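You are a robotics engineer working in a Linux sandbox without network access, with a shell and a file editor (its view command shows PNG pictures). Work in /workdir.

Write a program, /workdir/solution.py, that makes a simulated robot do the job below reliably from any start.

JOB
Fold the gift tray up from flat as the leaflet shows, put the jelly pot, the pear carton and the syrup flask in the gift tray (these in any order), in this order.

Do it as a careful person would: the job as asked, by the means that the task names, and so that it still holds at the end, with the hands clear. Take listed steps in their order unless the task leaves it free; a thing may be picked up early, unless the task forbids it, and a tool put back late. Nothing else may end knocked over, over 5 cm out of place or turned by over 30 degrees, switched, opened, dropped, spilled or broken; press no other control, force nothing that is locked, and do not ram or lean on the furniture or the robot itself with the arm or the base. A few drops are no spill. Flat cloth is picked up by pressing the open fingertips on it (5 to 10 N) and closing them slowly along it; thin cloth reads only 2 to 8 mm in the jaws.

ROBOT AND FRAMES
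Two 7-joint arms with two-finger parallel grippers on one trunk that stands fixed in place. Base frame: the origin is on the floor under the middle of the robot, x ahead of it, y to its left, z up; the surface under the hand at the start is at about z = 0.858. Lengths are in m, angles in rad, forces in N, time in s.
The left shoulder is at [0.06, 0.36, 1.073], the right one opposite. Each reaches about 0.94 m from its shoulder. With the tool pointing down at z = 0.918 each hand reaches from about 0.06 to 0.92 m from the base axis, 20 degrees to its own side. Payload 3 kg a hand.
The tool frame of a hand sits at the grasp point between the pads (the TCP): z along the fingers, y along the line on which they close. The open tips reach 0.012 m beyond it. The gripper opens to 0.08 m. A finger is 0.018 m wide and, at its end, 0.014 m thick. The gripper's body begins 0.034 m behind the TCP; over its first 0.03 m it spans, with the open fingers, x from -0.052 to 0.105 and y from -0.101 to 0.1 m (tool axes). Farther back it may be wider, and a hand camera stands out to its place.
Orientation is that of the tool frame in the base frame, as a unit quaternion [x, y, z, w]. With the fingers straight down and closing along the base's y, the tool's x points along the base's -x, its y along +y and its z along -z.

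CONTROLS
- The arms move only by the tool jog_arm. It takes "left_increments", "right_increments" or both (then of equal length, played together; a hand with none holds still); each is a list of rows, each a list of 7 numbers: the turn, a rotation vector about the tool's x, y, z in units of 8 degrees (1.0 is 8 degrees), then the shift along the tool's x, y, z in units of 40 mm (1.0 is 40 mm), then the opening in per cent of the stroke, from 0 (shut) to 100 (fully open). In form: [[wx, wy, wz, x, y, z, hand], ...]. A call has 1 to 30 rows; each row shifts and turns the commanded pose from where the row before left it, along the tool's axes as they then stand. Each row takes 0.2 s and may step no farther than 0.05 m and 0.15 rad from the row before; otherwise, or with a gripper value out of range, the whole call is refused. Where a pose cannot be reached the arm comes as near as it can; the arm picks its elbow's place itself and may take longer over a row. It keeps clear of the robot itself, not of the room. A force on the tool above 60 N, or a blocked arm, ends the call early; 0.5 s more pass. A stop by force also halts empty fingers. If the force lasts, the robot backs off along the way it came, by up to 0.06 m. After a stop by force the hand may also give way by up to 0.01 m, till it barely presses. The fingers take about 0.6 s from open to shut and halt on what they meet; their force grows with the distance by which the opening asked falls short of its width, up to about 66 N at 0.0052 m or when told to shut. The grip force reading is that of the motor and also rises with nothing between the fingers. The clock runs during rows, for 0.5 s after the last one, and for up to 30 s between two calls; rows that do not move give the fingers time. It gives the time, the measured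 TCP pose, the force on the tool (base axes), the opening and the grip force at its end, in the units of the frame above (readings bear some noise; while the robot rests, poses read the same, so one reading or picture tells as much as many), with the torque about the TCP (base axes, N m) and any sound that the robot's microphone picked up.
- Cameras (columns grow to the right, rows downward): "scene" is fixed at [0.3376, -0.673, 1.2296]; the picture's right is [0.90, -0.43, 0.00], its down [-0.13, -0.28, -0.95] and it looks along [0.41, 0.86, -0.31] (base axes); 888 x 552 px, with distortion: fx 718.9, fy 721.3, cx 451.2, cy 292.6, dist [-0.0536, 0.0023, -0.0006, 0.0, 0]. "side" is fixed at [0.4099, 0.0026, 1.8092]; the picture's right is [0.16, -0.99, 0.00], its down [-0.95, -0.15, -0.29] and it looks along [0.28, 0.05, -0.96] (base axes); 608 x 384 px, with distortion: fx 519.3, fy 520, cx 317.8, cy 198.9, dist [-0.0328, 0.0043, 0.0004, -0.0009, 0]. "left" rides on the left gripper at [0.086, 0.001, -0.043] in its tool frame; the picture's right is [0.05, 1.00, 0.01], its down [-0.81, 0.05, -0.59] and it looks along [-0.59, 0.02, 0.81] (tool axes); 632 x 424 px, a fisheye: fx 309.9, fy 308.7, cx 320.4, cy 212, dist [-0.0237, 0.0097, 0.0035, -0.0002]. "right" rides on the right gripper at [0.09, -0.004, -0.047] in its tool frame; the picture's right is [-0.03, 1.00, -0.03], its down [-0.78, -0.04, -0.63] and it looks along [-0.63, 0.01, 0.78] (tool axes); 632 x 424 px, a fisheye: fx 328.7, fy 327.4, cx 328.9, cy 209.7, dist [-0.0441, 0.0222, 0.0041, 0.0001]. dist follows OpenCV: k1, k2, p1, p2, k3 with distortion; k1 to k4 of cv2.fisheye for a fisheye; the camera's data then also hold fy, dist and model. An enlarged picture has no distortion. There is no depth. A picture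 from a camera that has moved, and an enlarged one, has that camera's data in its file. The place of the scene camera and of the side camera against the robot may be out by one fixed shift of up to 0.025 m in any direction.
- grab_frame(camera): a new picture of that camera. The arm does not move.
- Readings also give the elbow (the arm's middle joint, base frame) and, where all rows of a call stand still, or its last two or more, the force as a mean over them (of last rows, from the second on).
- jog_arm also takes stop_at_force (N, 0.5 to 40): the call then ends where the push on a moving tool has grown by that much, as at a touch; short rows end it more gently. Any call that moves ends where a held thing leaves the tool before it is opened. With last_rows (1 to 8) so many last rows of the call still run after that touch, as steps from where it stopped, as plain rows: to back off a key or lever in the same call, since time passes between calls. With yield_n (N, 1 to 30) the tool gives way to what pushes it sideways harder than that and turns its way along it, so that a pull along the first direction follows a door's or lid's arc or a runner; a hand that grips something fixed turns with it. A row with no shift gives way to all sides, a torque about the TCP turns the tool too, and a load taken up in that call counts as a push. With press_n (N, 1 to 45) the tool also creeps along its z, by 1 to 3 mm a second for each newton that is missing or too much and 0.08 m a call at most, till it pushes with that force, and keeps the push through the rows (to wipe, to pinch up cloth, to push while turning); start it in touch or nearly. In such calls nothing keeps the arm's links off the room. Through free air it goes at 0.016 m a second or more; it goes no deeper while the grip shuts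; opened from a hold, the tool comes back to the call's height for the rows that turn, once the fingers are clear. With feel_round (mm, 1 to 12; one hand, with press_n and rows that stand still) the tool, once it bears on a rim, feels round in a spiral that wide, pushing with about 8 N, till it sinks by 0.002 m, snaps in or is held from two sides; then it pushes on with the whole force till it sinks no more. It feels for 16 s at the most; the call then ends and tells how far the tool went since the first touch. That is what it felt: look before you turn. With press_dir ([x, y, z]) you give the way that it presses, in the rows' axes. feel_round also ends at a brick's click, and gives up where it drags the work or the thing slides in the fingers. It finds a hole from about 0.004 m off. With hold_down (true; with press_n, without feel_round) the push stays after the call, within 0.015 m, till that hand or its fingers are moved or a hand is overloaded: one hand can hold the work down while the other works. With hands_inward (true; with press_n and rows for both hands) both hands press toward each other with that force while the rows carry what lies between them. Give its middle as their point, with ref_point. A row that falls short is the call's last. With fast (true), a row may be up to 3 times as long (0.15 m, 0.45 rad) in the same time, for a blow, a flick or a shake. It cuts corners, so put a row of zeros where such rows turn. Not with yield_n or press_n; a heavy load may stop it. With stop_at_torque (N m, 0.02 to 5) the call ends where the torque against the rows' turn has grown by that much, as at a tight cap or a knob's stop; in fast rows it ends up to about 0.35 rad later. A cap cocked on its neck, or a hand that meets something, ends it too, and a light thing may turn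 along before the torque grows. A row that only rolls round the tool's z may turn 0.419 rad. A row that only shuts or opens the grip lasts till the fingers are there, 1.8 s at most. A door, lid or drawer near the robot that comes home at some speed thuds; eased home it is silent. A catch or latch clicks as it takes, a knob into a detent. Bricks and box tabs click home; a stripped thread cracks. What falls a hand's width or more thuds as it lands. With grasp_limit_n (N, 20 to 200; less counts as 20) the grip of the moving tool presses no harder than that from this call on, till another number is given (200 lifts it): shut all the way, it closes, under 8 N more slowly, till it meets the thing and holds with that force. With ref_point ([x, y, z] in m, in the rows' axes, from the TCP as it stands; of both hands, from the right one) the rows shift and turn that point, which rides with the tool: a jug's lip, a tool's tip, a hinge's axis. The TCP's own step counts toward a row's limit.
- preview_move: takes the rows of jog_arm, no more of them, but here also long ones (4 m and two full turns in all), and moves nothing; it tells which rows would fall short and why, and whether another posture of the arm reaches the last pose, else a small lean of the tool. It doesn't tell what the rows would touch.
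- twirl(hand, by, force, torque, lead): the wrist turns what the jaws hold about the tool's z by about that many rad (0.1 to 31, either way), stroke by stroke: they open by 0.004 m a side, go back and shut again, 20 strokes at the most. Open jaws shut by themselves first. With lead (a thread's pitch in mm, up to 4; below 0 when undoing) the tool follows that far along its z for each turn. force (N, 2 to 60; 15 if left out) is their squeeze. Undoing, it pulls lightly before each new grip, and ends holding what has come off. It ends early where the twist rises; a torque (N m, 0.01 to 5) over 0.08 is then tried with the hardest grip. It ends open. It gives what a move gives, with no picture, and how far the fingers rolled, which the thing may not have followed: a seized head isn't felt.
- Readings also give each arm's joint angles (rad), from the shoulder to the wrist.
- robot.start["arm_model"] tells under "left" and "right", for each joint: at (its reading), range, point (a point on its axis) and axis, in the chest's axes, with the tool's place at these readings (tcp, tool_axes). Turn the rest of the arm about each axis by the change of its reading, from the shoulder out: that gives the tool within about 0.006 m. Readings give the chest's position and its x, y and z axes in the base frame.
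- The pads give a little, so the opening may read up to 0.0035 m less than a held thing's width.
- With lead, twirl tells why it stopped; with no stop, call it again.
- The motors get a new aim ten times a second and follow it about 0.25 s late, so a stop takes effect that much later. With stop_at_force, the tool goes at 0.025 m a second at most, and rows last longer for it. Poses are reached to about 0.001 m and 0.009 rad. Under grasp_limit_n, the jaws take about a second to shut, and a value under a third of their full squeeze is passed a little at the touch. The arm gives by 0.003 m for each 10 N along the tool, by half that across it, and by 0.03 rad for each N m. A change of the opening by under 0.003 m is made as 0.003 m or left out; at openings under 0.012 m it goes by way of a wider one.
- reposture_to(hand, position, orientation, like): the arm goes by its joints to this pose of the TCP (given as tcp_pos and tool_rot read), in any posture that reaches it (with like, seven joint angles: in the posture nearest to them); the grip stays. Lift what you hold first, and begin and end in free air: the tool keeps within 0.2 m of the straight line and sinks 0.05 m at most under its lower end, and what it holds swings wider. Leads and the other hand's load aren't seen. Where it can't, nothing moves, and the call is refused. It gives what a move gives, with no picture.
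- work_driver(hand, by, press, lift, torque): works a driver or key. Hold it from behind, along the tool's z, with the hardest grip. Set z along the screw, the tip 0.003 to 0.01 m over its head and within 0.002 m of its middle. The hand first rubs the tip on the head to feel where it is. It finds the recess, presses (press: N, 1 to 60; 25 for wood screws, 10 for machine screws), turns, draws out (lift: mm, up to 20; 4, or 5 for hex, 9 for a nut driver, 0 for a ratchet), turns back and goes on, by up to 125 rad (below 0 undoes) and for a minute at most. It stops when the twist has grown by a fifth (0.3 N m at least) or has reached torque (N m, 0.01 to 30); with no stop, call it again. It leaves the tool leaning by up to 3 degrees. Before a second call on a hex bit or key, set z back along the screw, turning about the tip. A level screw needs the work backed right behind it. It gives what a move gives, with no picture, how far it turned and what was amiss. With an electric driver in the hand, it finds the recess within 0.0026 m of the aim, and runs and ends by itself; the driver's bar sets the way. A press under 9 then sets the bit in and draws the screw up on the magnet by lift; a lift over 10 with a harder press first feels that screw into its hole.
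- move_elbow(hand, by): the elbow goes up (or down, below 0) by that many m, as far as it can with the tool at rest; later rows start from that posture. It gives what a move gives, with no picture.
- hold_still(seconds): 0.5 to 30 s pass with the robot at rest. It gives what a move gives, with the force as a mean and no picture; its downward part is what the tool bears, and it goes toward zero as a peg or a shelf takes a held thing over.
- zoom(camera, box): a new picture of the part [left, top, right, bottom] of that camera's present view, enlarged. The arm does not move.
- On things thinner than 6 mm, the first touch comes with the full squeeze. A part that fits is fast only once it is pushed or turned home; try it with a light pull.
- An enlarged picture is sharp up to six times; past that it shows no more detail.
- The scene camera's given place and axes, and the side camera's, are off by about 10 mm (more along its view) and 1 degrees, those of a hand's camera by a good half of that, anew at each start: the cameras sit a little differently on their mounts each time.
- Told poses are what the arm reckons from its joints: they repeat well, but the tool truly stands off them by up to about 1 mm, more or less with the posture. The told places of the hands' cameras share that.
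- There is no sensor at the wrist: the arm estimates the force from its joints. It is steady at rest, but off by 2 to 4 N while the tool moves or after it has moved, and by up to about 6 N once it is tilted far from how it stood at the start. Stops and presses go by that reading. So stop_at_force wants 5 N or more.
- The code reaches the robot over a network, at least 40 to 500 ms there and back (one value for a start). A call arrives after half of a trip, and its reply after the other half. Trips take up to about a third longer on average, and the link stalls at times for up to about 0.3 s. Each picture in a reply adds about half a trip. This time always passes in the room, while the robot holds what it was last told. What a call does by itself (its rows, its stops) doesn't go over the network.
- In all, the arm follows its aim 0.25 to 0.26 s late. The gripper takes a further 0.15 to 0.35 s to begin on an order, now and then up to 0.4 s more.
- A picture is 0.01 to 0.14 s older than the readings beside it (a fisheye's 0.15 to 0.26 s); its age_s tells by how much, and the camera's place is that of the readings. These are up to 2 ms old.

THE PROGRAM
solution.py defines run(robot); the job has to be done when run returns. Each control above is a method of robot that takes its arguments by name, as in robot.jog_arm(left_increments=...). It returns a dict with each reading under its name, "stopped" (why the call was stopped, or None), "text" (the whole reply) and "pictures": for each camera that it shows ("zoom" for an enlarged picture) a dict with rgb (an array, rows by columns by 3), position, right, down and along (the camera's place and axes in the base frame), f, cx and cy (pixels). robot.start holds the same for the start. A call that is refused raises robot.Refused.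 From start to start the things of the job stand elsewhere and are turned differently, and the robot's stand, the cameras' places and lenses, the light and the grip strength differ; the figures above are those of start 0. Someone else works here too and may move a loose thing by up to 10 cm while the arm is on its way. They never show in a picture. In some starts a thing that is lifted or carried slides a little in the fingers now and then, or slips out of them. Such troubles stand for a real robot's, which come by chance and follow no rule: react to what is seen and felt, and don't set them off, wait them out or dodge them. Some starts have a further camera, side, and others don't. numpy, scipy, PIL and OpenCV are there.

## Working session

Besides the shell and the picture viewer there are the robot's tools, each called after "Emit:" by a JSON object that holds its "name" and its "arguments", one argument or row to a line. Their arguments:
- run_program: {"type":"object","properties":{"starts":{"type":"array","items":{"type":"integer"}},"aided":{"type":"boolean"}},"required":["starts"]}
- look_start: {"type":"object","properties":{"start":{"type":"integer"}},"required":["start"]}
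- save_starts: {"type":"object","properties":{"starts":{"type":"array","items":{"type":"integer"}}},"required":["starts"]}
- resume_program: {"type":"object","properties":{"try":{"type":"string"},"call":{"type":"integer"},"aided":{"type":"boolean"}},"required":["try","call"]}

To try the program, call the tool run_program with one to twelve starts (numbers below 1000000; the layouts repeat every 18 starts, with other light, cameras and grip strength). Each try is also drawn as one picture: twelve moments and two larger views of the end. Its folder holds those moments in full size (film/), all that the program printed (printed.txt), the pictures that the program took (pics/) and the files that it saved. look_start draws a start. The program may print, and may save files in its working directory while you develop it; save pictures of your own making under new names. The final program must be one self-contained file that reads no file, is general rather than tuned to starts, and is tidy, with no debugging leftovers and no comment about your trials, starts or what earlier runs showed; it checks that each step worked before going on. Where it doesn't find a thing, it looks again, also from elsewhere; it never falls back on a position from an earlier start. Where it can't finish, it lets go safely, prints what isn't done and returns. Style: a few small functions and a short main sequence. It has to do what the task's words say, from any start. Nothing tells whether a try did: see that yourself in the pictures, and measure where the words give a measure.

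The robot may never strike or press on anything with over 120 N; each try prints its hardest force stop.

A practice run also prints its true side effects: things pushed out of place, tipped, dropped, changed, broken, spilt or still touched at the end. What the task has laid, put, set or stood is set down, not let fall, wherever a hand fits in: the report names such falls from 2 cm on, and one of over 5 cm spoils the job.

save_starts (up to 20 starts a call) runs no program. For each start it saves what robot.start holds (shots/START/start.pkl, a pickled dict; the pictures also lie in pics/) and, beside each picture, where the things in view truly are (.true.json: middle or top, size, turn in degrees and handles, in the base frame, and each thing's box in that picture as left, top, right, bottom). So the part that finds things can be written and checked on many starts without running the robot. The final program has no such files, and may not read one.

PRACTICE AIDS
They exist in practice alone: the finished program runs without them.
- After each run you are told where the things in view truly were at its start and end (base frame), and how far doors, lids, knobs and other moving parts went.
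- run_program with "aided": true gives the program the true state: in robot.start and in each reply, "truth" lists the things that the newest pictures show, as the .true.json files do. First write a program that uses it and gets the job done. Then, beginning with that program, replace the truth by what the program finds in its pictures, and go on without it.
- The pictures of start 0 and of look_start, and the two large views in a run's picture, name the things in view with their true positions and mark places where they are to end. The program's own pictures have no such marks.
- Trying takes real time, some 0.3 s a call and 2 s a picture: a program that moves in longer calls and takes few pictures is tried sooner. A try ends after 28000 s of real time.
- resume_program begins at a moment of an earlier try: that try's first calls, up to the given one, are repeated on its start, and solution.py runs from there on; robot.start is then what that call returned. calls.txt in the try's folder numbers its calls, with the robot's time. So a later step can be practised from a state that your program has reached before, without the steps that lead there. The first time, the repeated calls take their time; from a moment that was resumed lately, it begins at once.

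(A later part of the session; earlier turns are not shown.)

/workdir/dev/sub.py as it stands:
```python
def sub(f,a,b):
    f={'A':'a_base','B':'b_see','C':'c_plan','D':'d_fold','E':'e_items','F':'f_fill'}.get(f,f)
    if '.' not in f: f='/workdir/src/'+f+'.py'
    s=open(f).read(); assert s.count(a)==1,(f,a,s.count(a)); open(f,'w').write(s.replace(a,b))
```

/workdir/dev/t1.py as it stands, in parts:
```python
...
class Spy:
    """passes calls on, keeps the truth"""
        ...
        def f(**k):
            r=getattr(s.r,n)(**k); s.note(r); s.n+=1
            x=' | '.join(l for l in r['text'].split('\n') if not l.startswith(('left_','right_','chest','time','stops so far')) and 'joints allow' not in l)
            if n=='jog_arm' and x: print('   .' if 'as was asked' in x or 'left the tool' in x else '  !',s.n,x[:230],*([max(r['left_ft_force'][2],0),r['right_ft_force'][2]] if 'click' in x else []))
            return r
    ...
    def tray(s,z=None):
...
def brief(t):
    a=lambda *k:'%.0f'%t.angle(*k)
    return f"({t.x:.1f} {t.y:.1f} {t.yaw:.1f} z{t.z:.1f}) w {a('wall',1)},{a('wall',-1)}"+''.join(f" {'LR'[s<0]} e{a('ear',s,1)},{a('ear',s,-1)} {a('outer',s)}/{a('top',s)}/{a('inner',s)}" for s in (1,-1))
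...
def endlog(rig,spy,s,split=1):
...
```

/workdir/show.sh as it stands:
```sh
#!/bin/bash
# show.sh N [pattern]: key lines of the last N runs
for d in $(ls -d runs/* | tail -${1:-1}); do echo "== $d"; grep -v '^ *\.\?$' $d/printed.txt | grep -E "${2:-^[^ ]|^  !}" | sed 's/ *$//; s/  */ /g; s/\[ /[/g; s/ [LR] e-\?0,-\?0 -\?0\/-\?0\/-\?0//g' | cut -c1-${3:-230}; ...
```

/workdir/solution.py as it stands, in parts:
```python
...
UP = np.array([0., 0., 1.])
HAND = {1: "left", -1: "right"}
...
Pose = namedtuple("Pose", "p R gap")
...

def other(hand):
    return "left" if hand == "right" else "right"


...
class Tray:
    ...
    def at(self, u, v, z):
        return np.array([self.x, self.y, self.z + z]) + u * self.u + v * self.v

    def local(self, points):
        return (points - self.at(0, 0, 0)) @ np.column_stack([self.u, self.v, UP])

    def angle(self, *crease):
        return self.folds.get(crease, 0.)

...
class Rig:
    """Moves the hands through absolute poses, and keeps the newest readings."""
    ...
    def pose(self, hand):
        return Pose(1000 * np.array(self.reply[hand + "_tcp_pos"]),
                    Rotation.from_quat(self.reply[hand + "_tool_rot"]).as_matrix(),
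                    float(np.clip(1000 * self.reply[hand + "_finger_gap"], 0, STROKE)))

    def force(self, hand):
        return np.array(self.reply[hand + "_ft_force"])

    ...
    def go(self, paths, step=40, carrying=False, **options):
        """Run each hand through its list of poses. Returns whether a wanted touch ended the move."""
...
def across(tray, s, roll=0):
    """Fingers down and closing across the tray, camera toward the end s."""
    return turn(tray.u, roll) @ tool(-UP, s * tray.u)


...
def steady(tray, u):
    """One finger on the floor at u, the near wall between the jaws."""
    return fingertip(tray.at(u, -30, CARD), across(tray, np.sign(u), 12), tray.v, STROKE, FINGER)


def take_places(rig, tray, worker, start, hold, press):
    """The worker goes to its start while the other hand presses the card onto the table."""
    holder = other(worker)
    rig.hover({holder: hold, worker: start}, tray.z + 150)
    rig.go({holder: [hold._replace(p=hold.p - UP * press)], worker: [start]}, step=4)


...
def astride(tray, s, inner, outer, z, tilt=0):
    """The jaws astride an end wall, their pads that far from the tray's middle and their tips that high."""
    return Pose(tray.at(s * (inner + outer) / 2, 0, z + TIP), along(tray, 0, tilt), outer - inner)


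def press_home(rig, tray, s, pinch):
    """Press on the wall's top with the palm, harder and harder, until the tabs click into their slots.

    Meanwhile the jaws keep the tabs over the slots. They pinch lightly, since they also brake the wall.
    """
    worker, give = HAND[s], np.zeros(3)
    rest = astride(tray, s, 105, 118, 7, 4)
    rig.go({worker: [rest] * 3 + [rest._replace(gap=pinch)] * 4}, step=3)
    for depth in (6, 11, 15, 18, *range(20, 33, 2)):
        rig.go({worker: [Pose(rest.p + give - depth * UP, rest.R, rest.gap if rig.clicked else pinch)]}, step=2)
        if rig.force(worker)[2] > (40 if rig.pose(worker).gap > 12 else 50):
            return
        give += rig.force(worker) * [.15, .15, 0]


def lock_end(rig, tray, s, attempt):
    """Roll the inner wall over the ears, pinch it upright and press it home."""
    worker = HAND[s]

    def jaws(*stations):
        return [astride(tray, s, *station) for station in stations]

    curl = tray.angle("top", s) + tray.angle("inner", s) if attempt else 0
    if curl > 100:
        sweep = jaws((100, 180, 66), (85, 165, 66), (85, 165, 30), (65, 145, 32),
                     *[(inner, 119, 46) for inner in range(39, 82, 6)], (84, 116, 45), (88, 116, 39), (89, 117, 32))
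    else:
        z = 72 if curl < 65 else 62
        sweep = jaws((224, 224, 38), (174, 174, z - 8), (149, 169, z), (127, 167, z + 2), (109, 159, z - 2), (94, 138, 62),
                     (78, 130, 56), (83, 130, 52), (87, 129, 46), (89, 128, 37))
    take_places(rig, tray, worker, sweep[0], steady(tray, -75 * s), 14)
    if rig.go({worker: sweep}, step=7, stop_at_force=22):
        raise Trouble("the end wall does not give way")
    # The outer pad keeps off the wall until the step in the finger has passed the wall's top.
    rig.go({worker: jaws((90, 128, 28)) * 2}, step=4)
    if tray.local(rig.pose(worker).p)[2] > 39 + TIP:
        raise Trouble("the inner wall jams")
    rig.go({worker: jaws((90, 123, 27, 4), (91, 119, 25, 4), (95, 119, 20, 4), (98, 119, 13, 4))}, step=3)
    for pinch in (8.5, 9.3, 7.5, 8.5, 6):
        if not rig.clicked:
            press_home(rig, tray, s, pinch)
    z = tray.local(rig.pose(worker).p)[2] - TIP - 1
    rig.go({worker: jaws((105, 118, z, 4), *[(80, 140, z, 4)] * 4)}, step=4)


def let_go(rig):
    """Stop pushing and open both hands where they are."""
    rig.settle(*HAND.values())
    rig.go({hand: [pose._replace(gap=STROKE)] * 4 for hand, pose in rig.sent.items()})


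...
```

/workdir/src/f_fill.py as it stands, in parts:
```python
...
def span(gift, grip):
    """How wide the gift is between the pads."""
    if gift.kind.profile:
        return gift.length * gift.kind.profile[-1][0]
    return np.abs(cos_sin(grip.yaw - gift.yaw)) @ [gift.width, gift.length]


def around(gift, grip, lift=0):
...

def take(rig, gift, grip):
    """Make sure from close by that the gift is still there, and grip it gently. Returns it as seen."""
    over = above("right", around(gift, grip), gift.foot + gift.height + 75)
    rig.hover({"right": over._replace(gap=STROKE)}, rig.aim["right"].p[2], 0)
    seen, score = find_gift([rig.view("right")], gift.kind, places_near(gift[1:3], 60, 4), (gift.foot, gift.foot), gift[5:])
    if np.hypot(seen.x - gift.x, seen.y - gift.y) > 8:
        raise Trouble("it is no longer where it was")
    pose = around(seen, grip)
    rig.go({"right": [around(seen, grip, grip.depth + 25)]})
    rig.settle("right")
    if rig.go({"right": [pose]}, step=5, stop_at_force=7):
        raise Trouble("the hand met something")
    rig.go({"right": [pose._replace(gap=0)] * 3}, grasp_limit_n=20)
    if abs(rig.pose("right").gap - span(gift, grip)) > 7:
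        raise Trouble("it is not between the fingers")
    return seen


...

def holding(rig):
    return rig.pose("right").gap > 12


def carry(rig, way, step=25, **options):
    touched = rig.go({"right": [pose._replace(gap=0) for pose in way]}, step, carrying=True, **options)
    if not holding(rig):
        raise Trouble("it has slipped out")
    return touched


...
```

```bash
cd /workdir && ./show.sh 1 '.' 500
```

```text
== runs/091_start0
sep ['44>43.9/0.1(1.3s)', '43.6>43.9/0.0(1.5s)', '43.2>42.8/0.2(1.5s)', '42.8>42.8/0.0(1.5s)', '42.4>42.1/0.1(1.3s)', '42>42.1/0.1(1.5s)', '41.6>42.1/0.0(1.4s)', '41.2>41.0/0.0(1.3s)']
small ['50>50.0/0.1(1.5s)', '44>43.9/0.0(1.3s)', '43.5>43.9/0.1(1.1s)', '43>43.9/0.0(1.1s)', '42.5>43.9/0.1(1.1s)', '42>41.0/0.1(1.7s)', '41.5>41.0/0.0(1.1s)', '41>41.0/0.1(1.1s)', '40.5>41.0/0.1(1.1s)', '40>41.0/0.0(1.1s)', '39.5>41.0/0.0(1.1s)', '39>38.2/0.1(1.7s)', '38>38.2/0.0(1.1s)']
same ['44>43.9/0.1(1.9s)', '43.6>43.9/0.0(1.9s)', '43.2>42.8/0.1(1.9s)', '42.8>42.8/0.0(1.9s)', '42.4>42.8/0.1(2.1s)', '42>41.8/0.1(2.1s)', '41.6>41.8/0.1(2.1s)', '41.2>40.7/0.0(1.9s)']
same3 ['44>43.9/0.0(2.9s)', '43.6>43.9/0.0(2.9s)', '43.2>42.8/0.1(2.7s)', '42.8>42.8/0.0(2.7s)', '42.4>42.8/0.1(2.5s)', '42>41.8/0.1(2.7s)', '41.6>41.8/0.1(2.7s)', '41.2>40.7/0.0(2.7s)']
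lim ['44>43.9/0.1(1.3s)', '43.6>43.9/0.1(1.5s)', '43.2>43.9/0.1(1.5s)', '42.8>43.9/0.1(1.6s)', '42.4>43.9/0.1(1.9s)', '42>41.0/0.1(2.5s)', '41.6>43.9/0.0(1.5s)', '41.2>41.0/0.0(1.5s)']
44.5>44.6/0.4(1.4s) 44.5>44.6/0.1(1.3s)
44.2>43.9/0.4(1.5s) 44.2>43.9/0.2(1.3s)
43.9>44.3/0.0(1.3s) 43.9>44.3/0.1(1.4s)
43.6>43.2/0.4(1.5s) 43.6>43.2/0.0(1.3s)
43.3>44.6/0.1(1.5s) 43.3>44.6/0.1(1.4s)
43.0>43.9/0.0(1.5s) 43.0>43.9/0.1(1.3s)
42.7>43.9/0.0(1.7s) 42.7>43.9/0.1(1.3s)
42.4>43.9/0.0(1.5s) 42.4>43.9/0.2(1.4s)
42.1>42.5/9.1(2.3s) 42.1>42.5/9.0(1.3s)
41.8>42.5/7.0(2.6s) 41.8>42.5/6.8(1.3s)
41.5>42.5/6.2(1.7s) 41.5>42.5/6.9(1.3s)
 . 97 heard: crack | stopped in row 1 (right hand): the held thing left the tool; the commanded pose is now the measured one
41.2>41.4/14.0(2.0s) 41.2>41.0/0.1(2.1s)
40.9>41.0/0.0(1.5s) 40.9>41.0/0.1(1.3s)
40.6>41.0/0.0(1.7s) 40.6>41.0/0.1(1.3s)
40.3>41.0/0.1(1.5s) 40.3>41.0/0.2(1.3s)
```

```bash
cd /workdir && cat > dev/t6.py <<'E'
def run(robot):
    spy=Spy(robot); rig=Rig(spy)
    def ask(h,*gs,**k):
        t=rig.reply['time']; p=rig.sent[h]
        rig.go({h:[p._replace(gap=g) for g in gs]},**k)
        return '%.1f>%.1f/%.1f'%(gs[-1],rig.pose(h).gap,rig.reply[h+'_grasp_force'])+('CRACK' if 'crack' in rig.reply['text'] else '')
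    import io,contextlib
    def quiet(f):
        with contextlib.redirect_stdout(io.StringIO()): r=f()
        return ' '.join(r)
    ask('right',56,grasp_limit_n=200)
    print('from56',quiet(lambda:[(ask('right',56),ask('right',g,g))[1] for g in np.arange(50.2,47.7,-.2)]))
    print('from+5',quiet(lambda:[(ask('right',g+5),ask('right',g,g))[1] for g in np.arange(50.2,47.7,-.2)]))
    print('from80',quiet(lambda:[(ask('right',80),ask('right',g,g))[1] for g in np.arange(50.2,47.7,-.2)]))
    print('rep',quiet(lambda:[(ask('right',56),ask('right',g,g))[1] for g in [49]*4+[48.6]*4+[48]*4]))
    print(' '*3000+'.')
E
cat src/*.py dev/t1.py dev/t6.py > solution.py
```

```text
(no output)
```

Emit:
{"name": "resume_program", "arguments": {
  "try": "089_start0",
  "call": 198
}}

```text
start 0: the program ran to its end; ended at 681 s after 106 calls; force stops 0; side effects: gt pears broken; gt jelly is still touched; picture: runs/092_start0/film.png
truly, at the start (base frame, m): gift tray middle [0.638, 0.159, 0.859], turned -42.0 degrees; jelly pot middle [0.517, -0.149, 0.901], turned -99.0 degrees; gift tray inside top [0.641, 0.162, 0.861], turned -42.0 degrees; pear carton middle [0.591, -0.2, 0.915], turned 162.0 degrees; syrup flask middle [0.667, -0.227, 0.931], turned -177.0 degrees; gift tray left back ear middle [0.596, 0.319, 0.859], turned to 0.0 degrees (shut 90.0, open 0.0); gift tray left inner wall middle [0.497, 0.288, 0.859], turned to 0.0 degrees (shut 90.0, open 0.0); gift tray left wall top middle [0.517, 0.27, 0.859], turned to 0.0 degrees (shut 90.0, open 0.0); gift tray left outer wall middle [0.537, 0.252, 0.859], turned to 0.0 degrees (shut 90.0, open 0.0); gift tray right board middle [0.598, -0.188, 0.864], turned -113.0 degrees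; hazelnut cup middle [0.559, -0.398, 0.896], turned -132.0 degrees; gift tray left front ear middle [0.475, 0.187, 0.859], turned to 0.0 degrees (shut 90.0, open 0.0); juice glass middle [0.688, 0.466, 0.901], turned 84.0 degrees; gift tray back wall middle [0.7, 0.226, 0.859], turned to 0.0 degrees (shut 90.0, open 0.0); gift tray front wall middle [0.577, 0.092, 0.859], turned to 0.0 degrees (shut 90.0, open 0.0); juice glass middle [0.699, 0.566, 0.901], turned 84.0 degrees
truly, at the end (base frame, m): gift tray middle [0.5, 0.181, 0.859], turned -95.0 degrees; jelly pot middle [0.517, -0.148, 0.901], turned -99.0 degrees; gift tray inside top [0.504, 0.181, 0.861], turned -95.0 degrees; pear carton middle [0.516, 0.246, 0.906], turned 175.0 degrees; syrup flask middle [0.667, -0.227, 0.931], turned -177.0 degrees; gift tray right board middle [0.598, -0.188, 0.864], turned -113.0 degrees; gift tray right outer wall middle [0.491, 0.068, 0.884], turned to 89.4 degrees (shut 90.0, open 0.0); gift tray right wall top middle [0.491, 0.072, 0.908], turned to 87.4 degrees (shut 90.0, open 0.0); gift tray right inner wall middle [0.491, 0.075, 0.884], turned to 91.8 degrees (shut 90.0, open 0.0); hazelnut cup middle [0.559, -0.398, 0.896], turned -132.0 degrees; juice glass middle [0.688, 0.466, 0.901], turned 84.0 degrees; juice glass middle [0.699, 0.566, 0.901], turned 84.0 degrees; gift tray left wall top middle [0.508, 0.291, 0.908], turned to 87.7 degrees (shut 90.0, open 0.0); gift tray left outer wall middle [0.509, 0.295, 0.884], turned to 89.4 degrees (shut 90.0, open 0.0); gift tray left inner wall middle [0.508, 0.288, 0.884], turned to 91.5 degrees (shut 90.0, open 0.0); gift tray left front ear middle [0.471, 0.294, 0.883], turned to 89.6 degrees (shut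 90.0, open 0.0)
truly, parts that move: gift tray left back ear turns from 90 (shut) to 0 (open) degrees: 0 at the start, 0 to 89.6 on the way, 89.6 at the end; gift tray left inner wall turns from 90 (shut) to 0 (open) degrees: 0 at the start, 0 to 91.5 on the way, 91.5 at the end; gift tray left wall top turns from 90 (shut) to 0 (open) degrees: 0 at the start, 0 to 87.7 on the way, 87.7 at the end; gift tray left outer wall turns from 90 (shut) to 0 (open) degrees: 0 at the start, 0 to 89.4 on the way, 89.4 at the end; gift tray left front ear turns from 90 (shut) to 0 (open) degrees: 0 at the start, 0 to 89.6 on the way, 89.6 at the end; gift tray back wall turns from 90 (shut) to 0 (open) degrees: 0 at the start, 0 to 89.4 on the way, 89.4 at the end; gift tray front wall turns from 90 (shut) to 0 (open) degrees: 0 at the start, 0 to 89.4 on the way, 89.4 at the end; gift tray right wall top turns from 90 (shut) to 0 (open) degrees: 87.4 at the start, 87.4 to 87.4 on the way, 87.4 at the end
                                                                                                                                                                                                                                                                                                                                                                                                                                                                                                                                                                                                                                                                                                                                                                                                                                                                                                                                                                                                                                                                                                                                                                                                                                                                                                                                                                                                                                           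                                                                                                                                                                                                                                                                                                                                                                                                                                                                                                                                                                                                                                                                                                                                                                                                                                                                                                                                                                                                                                                                                                                                                       .
```

```bash
cd /workdir && ./show.sh 1 '.' 500
```

```text
== runs/092_start0
from56 50.2>50.8/0.0 50.0>49.7/0.0 49.8>49.7/0.0 49.6>49.7/0.1 49.4>49.7/0.1 49.2>49.7/0.0 49.0>49.0/1.6 48.8>49.0/0.3 48.6>49.0/0.8 48.4>49.0/5.7 48.2>47.9/63.0 48.0>48.6/18.3 47.8>48.6/19.2
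from+5 50.2>50.4/0.0 50.0>49.7/0.2 49.8>49.7/0.0 49.6>49.7/0.0 49.4>49.7/0.0 49.2>49.7/0.1 49.0>49.0/2.3 48.8>49.0/0.2 48.6>49.0/0.2 48.4>49.0/5.6 48.2>47.9/62.1 48.0>48.6/18.3 47.8>48.6/18.0
from80 50.2>50.8/0.1 50.0>49.7/0.1 49.8>49.7/0.0 49.6>49.7/0.1 49.4>49.7/0.0 49.2>49.7/0.1 49.0>49.0/2.4 48.8>49.0/0.6 48.6>49.0/0.1 48.4>49.0/5.5 48.2>47.9/62.3 48.0>48.6/18.5 47.8>48.6/18.4
rep 49.0>49.0/2.5 49.0>49.0/0.0 49.0>49.0/0.2 49.0>49.0/0.0 48.6>49.0/0.1 48.6>49.0/0.0 48.6>49.0/0.0 48.6>49.0/0.0 48.0>48.6/18.6 48.0>48.6/18.8 48.0>48.6/19.0 48.0>48.6/18.6
```

```bash
cd /workdir && cat > dev/t6.py <<'E'
def run(robot):
    spy=Spy(robot); rig=Rig(spy)
    def ask(h,*gs,**k):
        t=rig.reply['time']; p=rig.sent[h]
        rig.go({h:[p._replace(gap=g) for g in gs]},**k)
        return '%.2f>%.1f/%.0f'%(gs[-1],rig.pose(h).gap,rig.reply[h+'_grasp_force'])+('CRACK' if 'crack' in rig.reply['text'] else '')
    import io,contextlib
    def quiet(f):
        with contextlib.redirect_stdout(io.StringIO()): r=f()
        return ' '.join(r)
    ask('right',56,grasp_limit_n=200)
    print('one row',quiet(lambda:[(ask('right',56),ask('right',g))[1] for g in np.arange(48.75,47.9,-.07)]))
    print('8 rows',quiet(lambda:[(ask('right',56),ask('right',*[g]*8))[1] for g in np.arange(48.75,47.9,-.07)]))
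    print('up',quiet(lambda:[(ask('right',56),ask('right',g,g))[1] for g in np.arange(46.2,49,.2)]))
    ask('right',56,grasp_limit_n=20)
    print('lim56',quiet(lambda:[(ask('right',56),ask('right',*[g]*8))[1] for g in np.arange(49,46.5,-.2)]))
    print('lim+3',quiet(lambda:[(ask('right',60),ask('right',g+3,grasp_limit_n=200),ask('right',*[g]*8,grasp_limit_n=20))[2] for g in np.arange(49,46.5,-.2)]))
    print(' '*3000+'.')
E
cat src/*.py dev/t1.py dev/t6.py > solution.py
```

```text
(no output)
```

Emit:
{"name": "resume_program", "arguments": {
  "try": "089_start0",
  "call": 198
}}

```text
start 0: the program ran to its end; ended at 808 s after 155 calls; force stops 0; side effects: gt pears broken; gt jelly is still touched; picture: runs/093_start0/film.png
truly, at the start (base frame, m): gift tray middle [0.638, 0.159, 0.859], turned -42.0 degrees; jelly pot middle [0.517, -0.149, 0.901], turned -99.0 degrees; gift tray inside top [0.641, 0.162, 0.861], turned -42.0 degrees; pear carton middle [0.591, -0.2, 0.915], turned 162.0 degrees; syrup flask middle [0.667, -0.227, 0.931], turned -177.0 degrees; gift tray left back ear middle [0.596, 0.319, 0.859], turned to 0.0 degrees (shut 90.0, open 0.0); gift tray left inner wall middle [0.497, 0.288, 0.859], turned to 0.0 degrees (shut 90.0, open 0.0); gift tray left wall top middle [0.517, 0.27, 0.859], turned to 0.0 degrees (shut 90.0, open 0.0); gift tray left outer wall middle [0.537, 0.252, 0.859], turned to 0.0 degrees (shut 90.0, open 0.0); gift tray right board middle [0.598, -0.188, 0.864], turned -113.0 degrees; hazelnut cup middle [0.559, -0.398, 0.896], turned -132.0 degrees; gift tray left front ear middle [0.475, 0.187, 0.859], turned to 0.0 degrees (shut 90.0, open 0.0); juice glass middle [0.688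, 0.466, 0.901], turned 84.0 degrees; gift tray back wall middle [0.7, 0.226, 0.859], turned to 0.0 degrees (shut 90.0, open 0.0); gift tray front wall middle [0.577, 0.092, 0.859], turned to 0.0 degrees (shut 90.0, open 0.0); juice glass middle [0.699, 0.566, 0.901], turned 84.0 degrees
truly, at the end (base frame, m): gift tray middle [0.5, 0.181, 0.859], turned -95.0 degrees; jelly pot middle [0.518, -0.148, 0.901], turned -99.0 degrees; gift tray inside top [0.504, 0.181, 0.861], turned -95.0 degrees; pear carton middle [0.516, 0.246, 0.906], turned 175.0 degrees; syrup flask middle [0.667, -0.227, 0.931], turned -177.0 degrees; gift tray right board middle [0.598, -0.188, 0.864], turned -113.0 degrees; gift tray right outer wall middle [0.491, 0.068, 0.884], turned to 89.4 degrees (shut 90.0, open 0.0); gift tray right wall top middle [0.491, 0.072, 0.908], turned to 87.4 degrees (shut 90.0, open 0.0); gift tray right inner wall middle [0.491, 0.075, 0.884], turned to 91.8 degrees (shut 90.0, open 0.0); hazelnut cup middle [0.559, -0.398, 0.896], turned -132.0 degrees; juice glass middle [0.688, 0.466, 0.901], turned 84.0 degrees; juice glass middle [0.699, 0.566, 0.901], turned 84.0 degrees; gift tray left wall top middle [0.508, 0.291, 0.908], turned to 87.7 degrees (shut 90.0, open 0.0); gift tray left outer wall middle [0.509, 0.295, 0.884], turned to 89.4 degrees (shut 90.0, open 0.0); gift tray left inner wall middle [0.508, 0.288, 0.884], turned to 91.5 degrees (shut 90.0, open 0.0); gift tray left front ear middle [0.471, 0.294, 0.883], turned to 89.6 degrees (shut 90.0, open 0.0)
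truly, parts that move: gift tray left back ear turns from 90 (shut) to 0 (open) degrees: 0 at the start, 0 to 0 on the way, 0 at the end; gift tray left inner wall turns from 90 (shut) to 0 (open) degrees: 0 at the start, 0 to 91.5 on the way, 91.5 at the end; gift tray left wall top turns from 90 (shut) to 0 (open) degrees: 0 at the start, 0 to 87.7 on the way, 87.7 at the end; gift tray left outer wall turns from 90 (shut) to 0 (open) degrees: 0 at the start, 0 to 89.4 on the way, 89.4 at the end; gift tray left front ear turns from 90 (shut) to 0 (open) degrees: 0 at the start, 0 to 89.6 on the way, 89.6 at the end; gift tray back wall turns from 90 (shut) to 0 (open) degrees: 0 at the start, 0 to 0 on the way, 0 at the end; gift tray front wall turns from 90 (shut) to 0 (open) degrees: 0 at the start, 0 to 0 on the way, 0 at the end; gift tray right outer wall turns from 90 (shut) to 0 (open) degrees: 89.4 at the start, 89.4 to 89.4 on the way, 89.4 at the end
                                                                                                                                                                                                                                                                                                                                                                                                                                                                                                                                                                                                                                                                                                                                                                                                                                                                                                                                                                                                                                                                                                                                                                                                                                                                                                                                                                                                                                                                            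                                                                                                                                                                                                                                                                                                                                                                                                                                                                                                                                                                                                                                                                                                                                                                                                                                                                                                                                                                                                                                                                                                                      .
```

```bash
cd /workdir && ./show.sh 1 '.' 500
```

```text
== runs/093_start0
one row 48.75>49.0/2 48.68>49.0/0 48.61>49.0/0 48.54>49.0/0 48.47>49.0/0 48.40>49.0/6 48.33>48.2/62 48.26>48.2/62 48.19>47.9/62 48.12>47.9/63 48.05>48.2/63 47.98>48.6/19 47.91>48.6/19
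8 rows 48.75>49.0/2 48.68>49.0/0 48.61>49.0/0 48.54>49.0/0 48.47>49.0/0 48.40>49.0/6 48.33>49.0/7 48.26>47.9/63 48.19>47.9/62 48.12>47.9/62 48.05>47.9/62 47.98>48.6/19 47.91>48.6/19
up 46.20>48.6/25 46.40>48.2/27 46.60>48.6/20 46.80>48.6/19 47.00>48.6/19 47.20>48.6/19 47.40>48.6/19 47.60>48.6/19 47.80>48.6/18 48.00>48.6/18 48.20>47.9/62 48.40>49.0/5 48.60>49.0/1 48.80>49.0/0
lim56 49.00>50.0/0 48.80>50.0/0 48.60>50.0/0 48.40>50.0/0 48.20>48.6/10 48.00>49.7/0 47.80>48.6/19 47.60>48.6/19 47.40>48.6/19 47.20>48.6/19 47.00>48.6/19 46.80>48.6/20 46.60>48.6/20
lim+3 49.00>49.0/2 48.80>49.0/0 48.60>49.0/0 48.40>49.0/6 48.20>47.9/62 48.00>48.6/18 47.80>48.6/19 47.60>48.6/20 47.40>48.6/19 47.20>48.6/19 47.00>48.6/20 46.80>48.6/19 46.60>48.6/20
```

```bash
cd /workdir && cat > dev/t6.py <<'E'
def run(robot):
    spy=Spy(robot); rig=Rig(spy)
    def ask(h,*gs,**k):
        t=rig.reply['time']; p=rig.sent[h]
        rig.go({h:[p._replace(gap=g) for g in gs]},**k)
        return '%.2f>%.1f/%.1f'%(gs[-1],rig.pose(h).gap,rig.reply[h+'_grasp_force'])+('CRACK' if 'crack' in rig.reply['text'] else '')
    ask('right',56,grasp_limit_n=200)
    for G in (48,47,46,45,44):
        ask('right',56); a=ask('right',G); g=rig.pose('right').gap-2; print(a,ask('right',g),ask('right',*[g]*8))
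        if rig.reply['right_grasp_force']>3: break
    p=rig.sent['right']; print(rig.force('right'))
    rig.go({'right':[p._replace(p=p.p+20*UP)]*6}); print(rig.force('right'),rig.pose('right').gap,rig.reply['right_grasp_force'])
    spy.grab_frame(camera='right'); print(spy.T['pear carton'])
    rig.go({'right':[p]},step=5)
    ask('right',56); a=ask('right',G-1); g=rig.pose('right').gap-1.7; print(a,ask('right',g),ask('right',*[g]*8))
    print(ask('right',0,grasp_limit_n=20),ask('right',*[0]*8),ask('right',*[0]*8))
    print(' '*3000+'.')
E
cat src/*.py dev/t1.py dev/t6.py > solution.py
```

```text
(no output)
```

Emit:
{"name": "resume_program", "arguments": {
  "try": "089_start0",
  "call": 177,
  "aided": true
}}

```text
start 0: the program ran to its end; ended at 506 s after 27 calls; force stops 0; side effects: gt pears broken; gt pears is still touched; picture: runs/094_start0/film.png
truly, at the start (base frame, m): gift tray middle [0.638, 0.159, 0.859], turned -42.0 degrees; jelly pot middle [0.517, -0.149, 0.901], turned -99.0 degrees; gift tray inside top [0.641, 0.162, 0.861], turned -42.0 degrees; pear carton middle [0.591, -0.2, 0.915], turned 162.0 degrees; syrup flask middle [0.667, -0.227, 0.931], turned -177.0 degrees; gift tray left back ear middle [0.596, 0.319, 0.859], turned to 0.0 degrees (shut 90.0, open 0.0); gift tray left inner wall middle [0.497, 0.288, 0.859], turned to 0.0 degrees (shut 90.0, open 0.0); gift tray left wall top middle [0.517, 0.27, 0.859], turned to 0.0 degrees (shut 90.0, open 0.0); gift tray left outer wall middle [0.537, 0.252, 0.859], turned to 0.0 degrees (shut 90.0, open 0.0); gift tray right board middle [0.598, -0.188, 0.864], turned -113.0 degrees; hazelnut cup middle [0.559, -0.398, 0.896], turned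 -132.0 degrees; gift tray left front ear middle [0.475, 0.187, 0.859], turned to 0.0 degrees (shut 90.0, open 0.0); juice glass middle [0.688, 0.466, 0.901], turned 84.0 degrees; gift tray back wall middle [0.7, 0.226, 0.859], turned to 0.0 degrees (shut 90.0, open 0.0); gift tray front wall middle [0.577, 0.092, 0.859], turned to 0.0 degrees (shut 90.0, open 0.0); juice glass middle [0.699, 0.566, 0.901], turned 84.0 degrees
truly, at the end (base frame, m): gift tray middle [0.5, 0.181, 0.859], turned -95.0 degrees; jelly pot middle [0.517, -0.149, 0.901], turned -99.0 degrees; gift tray inside top [0.504, 0.181, 0.861], turned -95.0 degrees; pear carton middle [0.591, -0.199, 0.915], turned 162.0 degrees; syrup flask middle [0.667, -0.227, 0.931], turned -177.0 degrees; gift tray right board middle [0.598, -0.188, 0.864], turned -113.0 degrees; hazelnut cup middle [0.559, -0.398, 0.896], turned -132.0 degrees; juice glass middle [0.688, 0.466, 0.901], turned 84.0 degrees; juice glass middle [0.699, 0.566, 0.901], turned 84.0 degrees; gift tray left wall top middle [0.508, 0.291, 0.908], turned to 87.7 degrees (shut 90.0, open 0.0); gift tray right wall top middle [0.491, 0.072, 0.908], turned to 87.4 degrees (shut 90.0, open 0.0); gift tray right outer wall middle [0.491, 0.068, 0.884], turned to 89.4 degrees (shut 90.0, open 0.0); gift tray right inner wall middle [0.491, 0.075, 0.884], turned to 91.8 degrees (shut 90.0, open 0.0); oat cup middle [0.568, -0.503, 0.896], turned -111.0 degrees; gift tray left outer wall middle [0.509, 0.295, 0.884], turned to 89.4 degrees (shut 90.0, open 0.0); gift tray left inner wall middle [0.508, 0.288, 0.884], turned to 91.5 degrees (shut 90.0, open 0.0)
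truly, parts that move: gift tray left back ear turns from 90 (shut) to 0 (open) degrees: 0 at the start, 0 to 0 on the way, 0 at the end; gift tray left inner wall turns from 90 (shut) to 0 (open) degrees: 0 at the start, 0 to 91.5 on the way, 91.5 at the end; gift tray left wall top turns from 90 (shut) to 0 (open) degrees: 0 at the start, 0 to 87.7 on the way, 87.7 at the end; gift tray left outer wall turns from 90 (shut) to 0 (open) degrees: 0 at the start, 0 to 89.4 on the way, 89.4 at the end; gift tray left front ear turns from 90 (shut) to 0 (open) degrees: 0 at the start, 0 to 0 on the way, 0 at the end; gift tray back wall turns from 90 (shut) to 0 (open) degrees: 0 at the start, 0 to 0 on the way, 0 at the end; gift tray front wall turns from 90 (shut) to 0 (open) degrees: 0 at the start, 0 to 0 on the way, 0 at the end; gift tray right wall top turns from 90 (shut) to 0 (open) degrees: 87.4 at the start, 87.4 to 87.4 on the way, 87.4 at the end
                                                                                                                                                                                                                                                                                                                                                                                                                                                                                                                                                                                                                                                                                                                                                                                                                                                                                                                                                                                                                                                                                                                                                                                                                                                                                                                                                                                                                                                                                    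                                                                                                                                                                                                                                                                                                                                                                                                                                                                                                                                                                                                                                                                                                                                                                                                                                                                                                                                                                                                                                                                                                              .
```

```bash
cd /workdir && ./show.sh 1 '.' 500
```

```text
== runs/094_start0
48.00>47.9/0.0 45.90>44.6/0.7 45.90>44.6/0.3
47.00>46.8/0.1 44.80>43.9/0.1 44.80>43.9/0.3
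46.00>45.7/0.0 43.70>42.8/1.3 43.70>42.8/1.3
45.00>45.0/0.0 43.00>42.8/4.5 43.00>42.8/4.1
[1.5 0.8 1.5]
[0.9 0.7 0.5] 42.8 3.7
{'name': 'pear carton', 'centre': [0.591, -0.199, 0.934], 'size': [0.06, 0.043, 0.091], 'yaw': 162.0, 'tilt': 0, 'foot_top_z': [0.889, 0.979]}
44.00>43.6/0.1 41.90>43.6/0.1 41.90>43.6/0.1
 ! 26 heard: crack
0.00>40.3/16.3 0.00>38.9/15.7CRACK 0.00>38.9/15.3
```

```bash
cd /workdir && cat > dev/t6.py <<'E'
def run(robot):
    spy=Spy(robot); rig=Rig(spy)
    def ask(*gs,**k):
        h='right'; t=rig.reply['time']; p=rig.sent[h]
        rig.go({h:[p._replace(gap=g) for g in gs]},**k)
        return '%.2f>%.1f/%.1f'%(gs[-1],rig.pose(h).gap,rig.reply[h+'_grasp_force'])+('CRACK' if 'crack' in rig.reply['text'] else '')
    F=lambda:rig.reply['right_grasp_force']
    import io,contextlib
    out=[]
    with contextlib.redirect_stdout(io.StringIO()):
        ask(56,grasp_limit_n=200)
        for rep in range(2):
            r=[]
            for G in (47,46,45,44):
                ask(56); ask(G); g=rig.pose('right').gap-2; r.append(ask(g,g))
                if F()>3: break
            out.append('trick '+' '.join(r))
        r=[]
        for g in np.arange(43.4,42.15,-.1):
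            ask(50); r.append(ask(g,g))
            if F()>4.5: break
        out.append('reopen '+' '.join(r))
        r=[ask(50),ask(46),ask(43.7)]
        for g in np.arange(43.2,41,-.1):
            r.append(ask(g,g))
            if F()>7: break
        out.append('creep '+' '.join(r)); out.append(ask(50))
    print('\n'.join(out))
    print(' '*3000+'.')
E
cat src/*.py dev/t1.py dev/t6.py > solution.py
```

```text
(no output)
```

Emit:
{"name": "resume_program", "arguments": {
  "try": "089_start0",
  "call": 177
}}

```text
start 0: the program ran to its end; ended at 563 s after 64 calls; force stops 0; side effects: none; picture: runs/095_start0/film.png
truly, at the start (base frame, m): gift tray middle [0.638, 0.159, 0.859], turned -42.0 degrees; jelly pot middle [0.517, -0.149, 0.901], turned -99.0 degrees; gift tray inside top [0.641, 0.162, 0.861], turned -42.0 degrees; pear carton middle [0.591, -0.2, 0.915], turned 162.0 degrees; syrup flask middle [0.667, -0.227, 0.931], turned -177.0 degrees; gift tray left back ear middle [0.596, 0.319, 0.859], turned to 0.0 degrees (shut 90.0, open 0.0); gift tray left inner wall middle [0.497, 0.288, 0.859], turned to 0.0 degrees (shut 90.0, open 0.0); gift tray left wall top middle [0.517, 0.27, 0.859], turned to 0.0 degrees (shut 90.0, open 0.0); gift tray left outer wall middle [0.537, 0.252, 0.859], turned to 0.0 degrees (shut 90.0, open 0.0); gift tray right board middle [0.598, -0.188, 0.864], turned -113.0 degrees; hazelnut cup middle [0.559, -0.398, 0.896], turned -132.0 degrees; gift tray left front ear middle [0.475, 0.187, 0.859], turned to 0.0 degrees (shut 90.0, open 0.0); juice glass middle [0.688, 0.466, 0.901], turned 84.0 degrees; gift tray back wall middle [0.7, 0.226, 0.859], turned to 0.0 degrees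 (shut 90.0, open 0.0); gift tray front wall middle [0.577, 0.092, 0.859], turned to 0.0 degrees (shut 90.0, open 0.0); juice glass middle [0.699, 0.566, 0.901], turned 84.0 degrees
truly, at the end (base frame, m): gift tray middle [0.5, 0.181, 0.859], turned -95.0 degrees; jelly pot middle [0.517, -0.148, 0.901], turned -99.0 degrees; gift tray inside top [0.504, 0.181, 0.861], turned -95.0 degrees; pear carton middle [0.592, -0.199, 0.915], turned 162.0 degrees; syrup flask middle [0.667, -0.227, 0.931], turned -177.0 degrees; gift tray right board middle [0.598, -0.188, 0.864], turned -113.0 degrees; hazelnut cup middle [0.559, -0.398, 0.896], turned -132.0 degrees; juice glass middle [0.688, 0.466, 0.901], turned 84.0 degrees; juice glass middle [0.699, 0.566, 0.901], turned 84.0 degrees; gift tray left wall top middle [0.508, 0.291, 0.908], turned to 87.7 degrees (shut 90.0, open 0.0); gift tray right wall top middle [0.491, 0.072, 0.908], turned to 87.4 degrees (shut 90.0, open 0.0); gift tray right outer wall middle [0.491, 0.068, 0.884], turned to 89.4 degrees (shut 90.0, open 0.0); gift tray right inner wall middle [0.491, 0.075, 0.884], turned to 91.8 degrees (shut 90.0, open 0.0); oat cup middle [0.568, -0.503, 0.896], turned -111.0 degrees; gift tray left outer wall middle [0.509, 0.295, 0.884], turned to 89.4 degrees (shut 90.0, open 0.0); gift tray left inner wall middle [0.508, 0.288, 0.884], turned to 91.5 degrees (shut 90.0, open 0.0)
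truly, parts that move: gift tray left back ear turns from 90 (shut) to 0 (open) degrees: 0 at the start, 0 to 0 on the way, 0 at the end; gift tray left inner wall turns from 90 (shut) to 0 (open) degrees: 0 at the start, 0 to 91.5 on the way, 91.5 at the end; gift tray left wall top turns from 90 (shut) to 0 (open) degrees: 0 at the start, 0 to 87.7 on the way, 87.7 at the end; gift tray left outer wall turns from 90 (shut) to 0 (open) degrees: 0 at the start, 0 to 89.4 on the way, 89.4 at the end; gift tray left front ear turns from 90 (shut) to 0 (open) degrees: 0 at the start, 0 to 0 on the way, 0 at the end; gift tray back wall turns from 90 (shut) to 0 (open) degrees: 0 at the start, 0 to 0 on the way, 0 at the end; gift tray front wall turns from 90 (shut) to 0 (open) degrees: 0 at the start, 0 to 0 on the way, 0 at the end; gift tray right wall top turns from 90 (shut) to 0 (open) degrees: 87.4 at the start, 87.4 to 87.4 on the way, 87.4 at the end
                                                                                                                                                                                                                                                                                                                                                                                                                                                                                                                                                                                                                                                                                                                                                                                                                                                                                                                                                                                                                                                                                                                                                                                                                                                                                                                                                                                                                                                                                    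                                                                                                                                                                                                                                                                                                                                                                                                                                                                                                                                                                                                                                                                                                                                                                                                                                                                                                                                                                                                                                                                                                              .
```

```bash
cd /workdir && ./show.sh 1 '.' 500
```

```text
== runs/095_start0
trick 44.80>43.9/0.7 43.70>42.8/1.2 43.00>42.8/4.5
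trick 44.80>43.6/0.0 43.70>42.8/2.0 43.00>42.5/4.8
reopen 43.40>43.6/0.0 43.30>43.6/0.1 43.20>43.6/0.0 43.10>42.8/1.2 43.00>43.2/1.0 42.90>43.2/0.8 42.80>43.2/0.1 42.70>42.1/11.8
creep 50.00>50.0/0.1 46.00>46.1/0.0 43.70>43.2/0.5 43.20>43.2/0.2 43.10>43.2/0.0 43.00>43.2/0.6 42.90>43.2/0.3 42.80>43.2/0.8 42.70>43.2/0.7 42.60>43.2/0.4 42.50>43.2/0.5 42.40>42.5/3.2 42.30>42.5/3.3 42.20>42.5/3.1 42.10>42.5/3.3 42.00>42.1/3.0 41.90>42.1/2.7 41.80>42.1/3.2 41.70>42.1/3.1 41.60>41.0/1.1 41.50>41.0/0.4 41.40>41.0/0.7 41.30>41.0/0.2 41.20>41.0/0.6 41.10>41.0/0.5 41.00>41.0/0.2
50.00>50.0/0.0
```

```bash
cd /workdir && for s in 0 1 4; do echo == $s; grep -v '^ *\.\?$' runs/089_start$s/printed.txt | grep -E "press|stopped|click" | grep -v "as was asked" | sed 's/ *$//; s/  */ /g' | cut -c1-250 | head -16; done
```

```text
== 0
 . 107 stopped in row 5 (left hand): the held thing left the tool; the commanded pose is now the measured one
 ! 112 heard: click, click 49.6 24.7
 ! 113 stopped in row 2 (left hand): the force on the tool passed its limit at 79 N (the readings are from after the stop); the commanded pose is now the measured one
lock_end broke off: stopped in row 2 (left hand): the force on the tool passed its limit at 79 N (the readings are from after the stop); the commanded pose is now the measured one
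 . 133 stopped in row 7 (right hand): the held thing left the tool; the commanded pose is now the measured one
145 press 8.5 False [ 0. -2. 50.1] z7.1 g9.4 13.6
 ! 146 heard: click, click 30.1 0.5
154 press 9.3 True [-2.5 -2.2 41.2] z5.2 g12.6 0.1
== 1
 ! 111 heard: click, click 41.2 16.4
 ! 112 stopped in row 2 (left hand): the force on the tool passed its limit at 62 N (the readings are from after the stop); the commanded pose is now the measured one
lock_end broke off: stopped in row 2 (left hand): the force on the tool passed its limit at 62 N (the readings are from after the stop); the commanded pose is now the measured one
 ! 141 heard: click, click 26.8 42.9
142 press 8.5 True [ 0.2 -1.1 41.4] z4.6 g12.9 0.1
== 4
 . 116 stopped in row 7 (left hand): the held thing left the tool; the commanded pose is now the measured one
 . 117 stopped in row 5 (left hand): the held thing left the tool; the commanded pose is now the measured one
 ! 123 heard: click, click 45.5 20.4
124 press 8.5 True [-2.8 -0.9 47.5] z4.8 g12.8 0.1
 ! 145 stopped in row 3 (left hand): the force on the tool passed its limit at 60 N (the readings are from after the stop); the commanded pose is now the measured one
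lock_end broke off: stopped in row 3 (left hand): the force on the tool passed its limit at 60 N (the readings are from after the stop); the commanded pose is now the measured one
```

```bash
cd /workdir && grep -n "def nip" src/f_fill.py; python3 - <<'E'
exec(open('/workdir/dev/sub.py').read())
if 'def nip' not in open('src/f_fill.py').read():
    sub('F','''def take(rig, gift, grip):''','''def nip(rig, pose, width):
    """Close on a soft thing with a few newtons, trying a millimetre narrower each time.

    Jaws that are kept from the opening asked squeeze too hard. But a small change is made as a
    step of 3 mm, which can end on the thing while the opening asked is still clear of it.
    """
    for gap in np.arange(width + 6, width - 3, -1):
        rig.go({"right": [pose, pose._replace(gap=gap)]}, grasp_limit_n=200)
        rig.go({"right": [pose._replace(gap=rig.pose("right").gap - 1.9)] * 2})
        if rig.reply["right_grasp_force"] > 3:
            return


def holding(rig):
    return rig.pose("right").gap > 12 and rig.reply["right_grasp_force"] > 1


def take(rig, gift, grip):''')
    sub('F','''    rig.go({"right": [pose._replace(gap=0)] * 3}, grasp_limit_n=20)
    if abs(rig.pose("right").gap - span(gift, grip)) > 7:''','''    if gift.kind.profile:
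        rig.go({"right": [pose._replace(gap=0)] * 3}, grasp_limit_n=20)
    else:
        nip(rig, pose, span(seen, grip))
    if not holding(rig) or abs(rig.pose("right").gap - span(gift, grip)) > 7:''')
    sub('F','''def holding(rig):
    return rig.pose("right").gap > 12


''','')
    sub('F','''[pose._replace(gap=0) for pose in way]}''','''[pose._replace(gap=rig.aim["right"].gap) for pose in way]}''')
E
sed -n 100,116p runs/089_start0/calls.txt; sed -n 137,147p runs/089_start4/calls.txt
```

```text
100 265.1 s grab_frame
101 265.7 s grab_frame
102 272.6 s jog_arm
103 275.3 s jog_arm
104 282.5 s jog_arm
105 284.2 s jog_arm
106 286.5 s jog_arm
107 288.6 s jog_arm
108 291.6 s jog_arm
109 293.5 s jog_arm
110 295.0 s jog_arm
111 296.5 s jog_arm
112 297.9 s jog_arm
113 299.2 s jog_arm
114 301.7 s jog_arm
115 305.0 s jog_arm
116 309.7 s jog_arm
137 362.3 s jog_arm
138 362.6 s grab_frame
139 363.1 s grab_frame
140 369.7 s jog_arm
141 372.5 s jog_arm
142 379.7 s jog_arm
143 381.4 s jog_arm
144 383.6 s jog_arm
145 384.9 s jog_arm
146 387.6 s jog_arm
147 389.9 s jog_arm
```

```bash
cd /workdir && python3 - <<'E'
exec(open('/workdir/dev/sub.py').read())
sub('A','''def other(hand):''','''def lowered(pose, by):
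    return pose._replace(p=pose.p - by * UP)


def other(hand):''')
sub('D','''[hold._replace(p=hold.p - UP * press)]''','''[lowered(hold, press)]''')
sub('D','''    worker, give = HAND[s], np.zeros(3)
    rest = astride(tray, s, 105, 118, 7, 4)
    rig.go({worker: [rest] * 3 + [rest._replace(gap=pinch)] * 4}, step=3)
    for depth in (6, 11, 15, 18, *range(20, 33, 2)):
        rig.go({worker: [Pose(rest.p + give - depth * UP, rest.R, rest.gap if rig.clicked else pinch)]}, step=2)
        if rig.force(worker)[2] > (40 if rig.pose(worker).gap > 12 else 50):
            return
        give += rig.force(worker) * [.15, .15, 0]
''','''    worker, give, clicked = HAND[s], np.zeros(3), rig.clicked
    rest = astride(tray, s, 105, 118, 7, 4)
    rig.go({other(worker): [lowered(steady(tray, -75 * s), 7)]}, step=3)
    rig.go({worker: [rest] * 3 + [rest._replace(gap=pinch)] * 4}, step=3)
    for depth in (6, 11, 15, 18, *range(20, 33, 2)):
        rig.go({worker: [Pose(rest.p + give - depth * UP, rest.R, pinch)]}, step=2)
        if rig.clicked != clicked or rig.force(worker)[2] > (30 if clicked else 50):
            break
        give += rig.force(worker) * [.15, .15, 0]
    rig.go({worker: [lowered(rig.aim[worker], -3)]})
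''')
sub('D','''        if not rig.clicked:
            press_home(rig, tray, s, pinch)
''','''        if not rig.clicked:
            with suppress(Trouble):
                press_home(rig, tray, s, pinch)
    press_home(rig, tray, s, 13)
''')
E
cat > dev/t3.py <<'E'
def run(robot):
    spy=Spy(robot); rig=Rig(spy); spy.grab_frame(camera='left'); spy.grab_frame(camera='right'); t=spy.tray(); t.z+=.6; t.y-=.8
    def look():
        rig.look({"left": (t.at(140, 0, 170), across(t, 1)),"right": (t.at(-140, 0, 170), across(t, -1))}); r=spy.tray(t.z); print(brief(r)); return r
    try:
        print(brief(t)); s=1 if abs(t.local(rig.pose('left').p)[0])>95 else -1
        h=other(HAND[s]); rig.sent[h]=rig.aim[h]=lowered(steady(t,-75*s),14)
        rig.sent[HAND[s]]=rig.aim[HAND[s]]=astride(t,s,98,119,13,4)
        go=endlog(rig,spy,s,0)
        for pinch in (8.5, 9.3, 7.5, 8.5, 6):
            if not rig.clicked:
                with suppress(Trouble): press_home(rig,t,s,pinch)
        press_home(rig,t,s,13); rig.go=go; let_go(rig); look()
    except Trouble as e: print('TROUBLE',e)
    finally: print(' '*3000+'.')
E
grep -B1 -A1 "^139" runs/089_start4/printed.txt | cut -c1-200
cat src/*.py dev/t1.py dev/t3.py > solution.py
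```

```text
        read (537.9 310.7 -12.4 z855.9) w 87,88 L e80,79 90/90/99 R e81,80 0/0/0
139 raise_end err [ 0.6 -0.4 -0.1] c0.48 (539.8 311.4 -12.3 z855.5) w 88,88 L e90,90 89/90/89 R e82,81 32/3/36
        read (540.4 311.0 -12.4 z855.9) w 87,87 L e90,90 90/90/90 R e81,80 28/5/42
```

```bash
cd /workdir && cat > dev/t3.py <<'E'
def run(robot):
    spy=Spy(robot); rig=Rig(spy); spy.grab_frame(camera='left'); spy.grab_frame(camera='right'); t=spy.tray(); t.z+=.4; t.y-=.4; t.x+=.6
    def look():
        rig.look({"left": (t.at(140, 0, 170), across(t, 1)),"right": (t.at(-140, 0, 170), across(t, -1))}); r=spy.tray(t.z); print(brief(r)); return r
    try:
        print(brief(t)); s=1 if t.angle("outer",1)<80 else -1
        go=endlog(rig,spy,s,0)
        lock_end(rig,t,s,0); rig.go=go; look()
    except Trouble as e: print('TROUBLE',e)
    finally: print(' '*3000+'.')
E
cat src/*.py dev/t1.py dev/t3.py > solution.py
```

```text
(no output)
```

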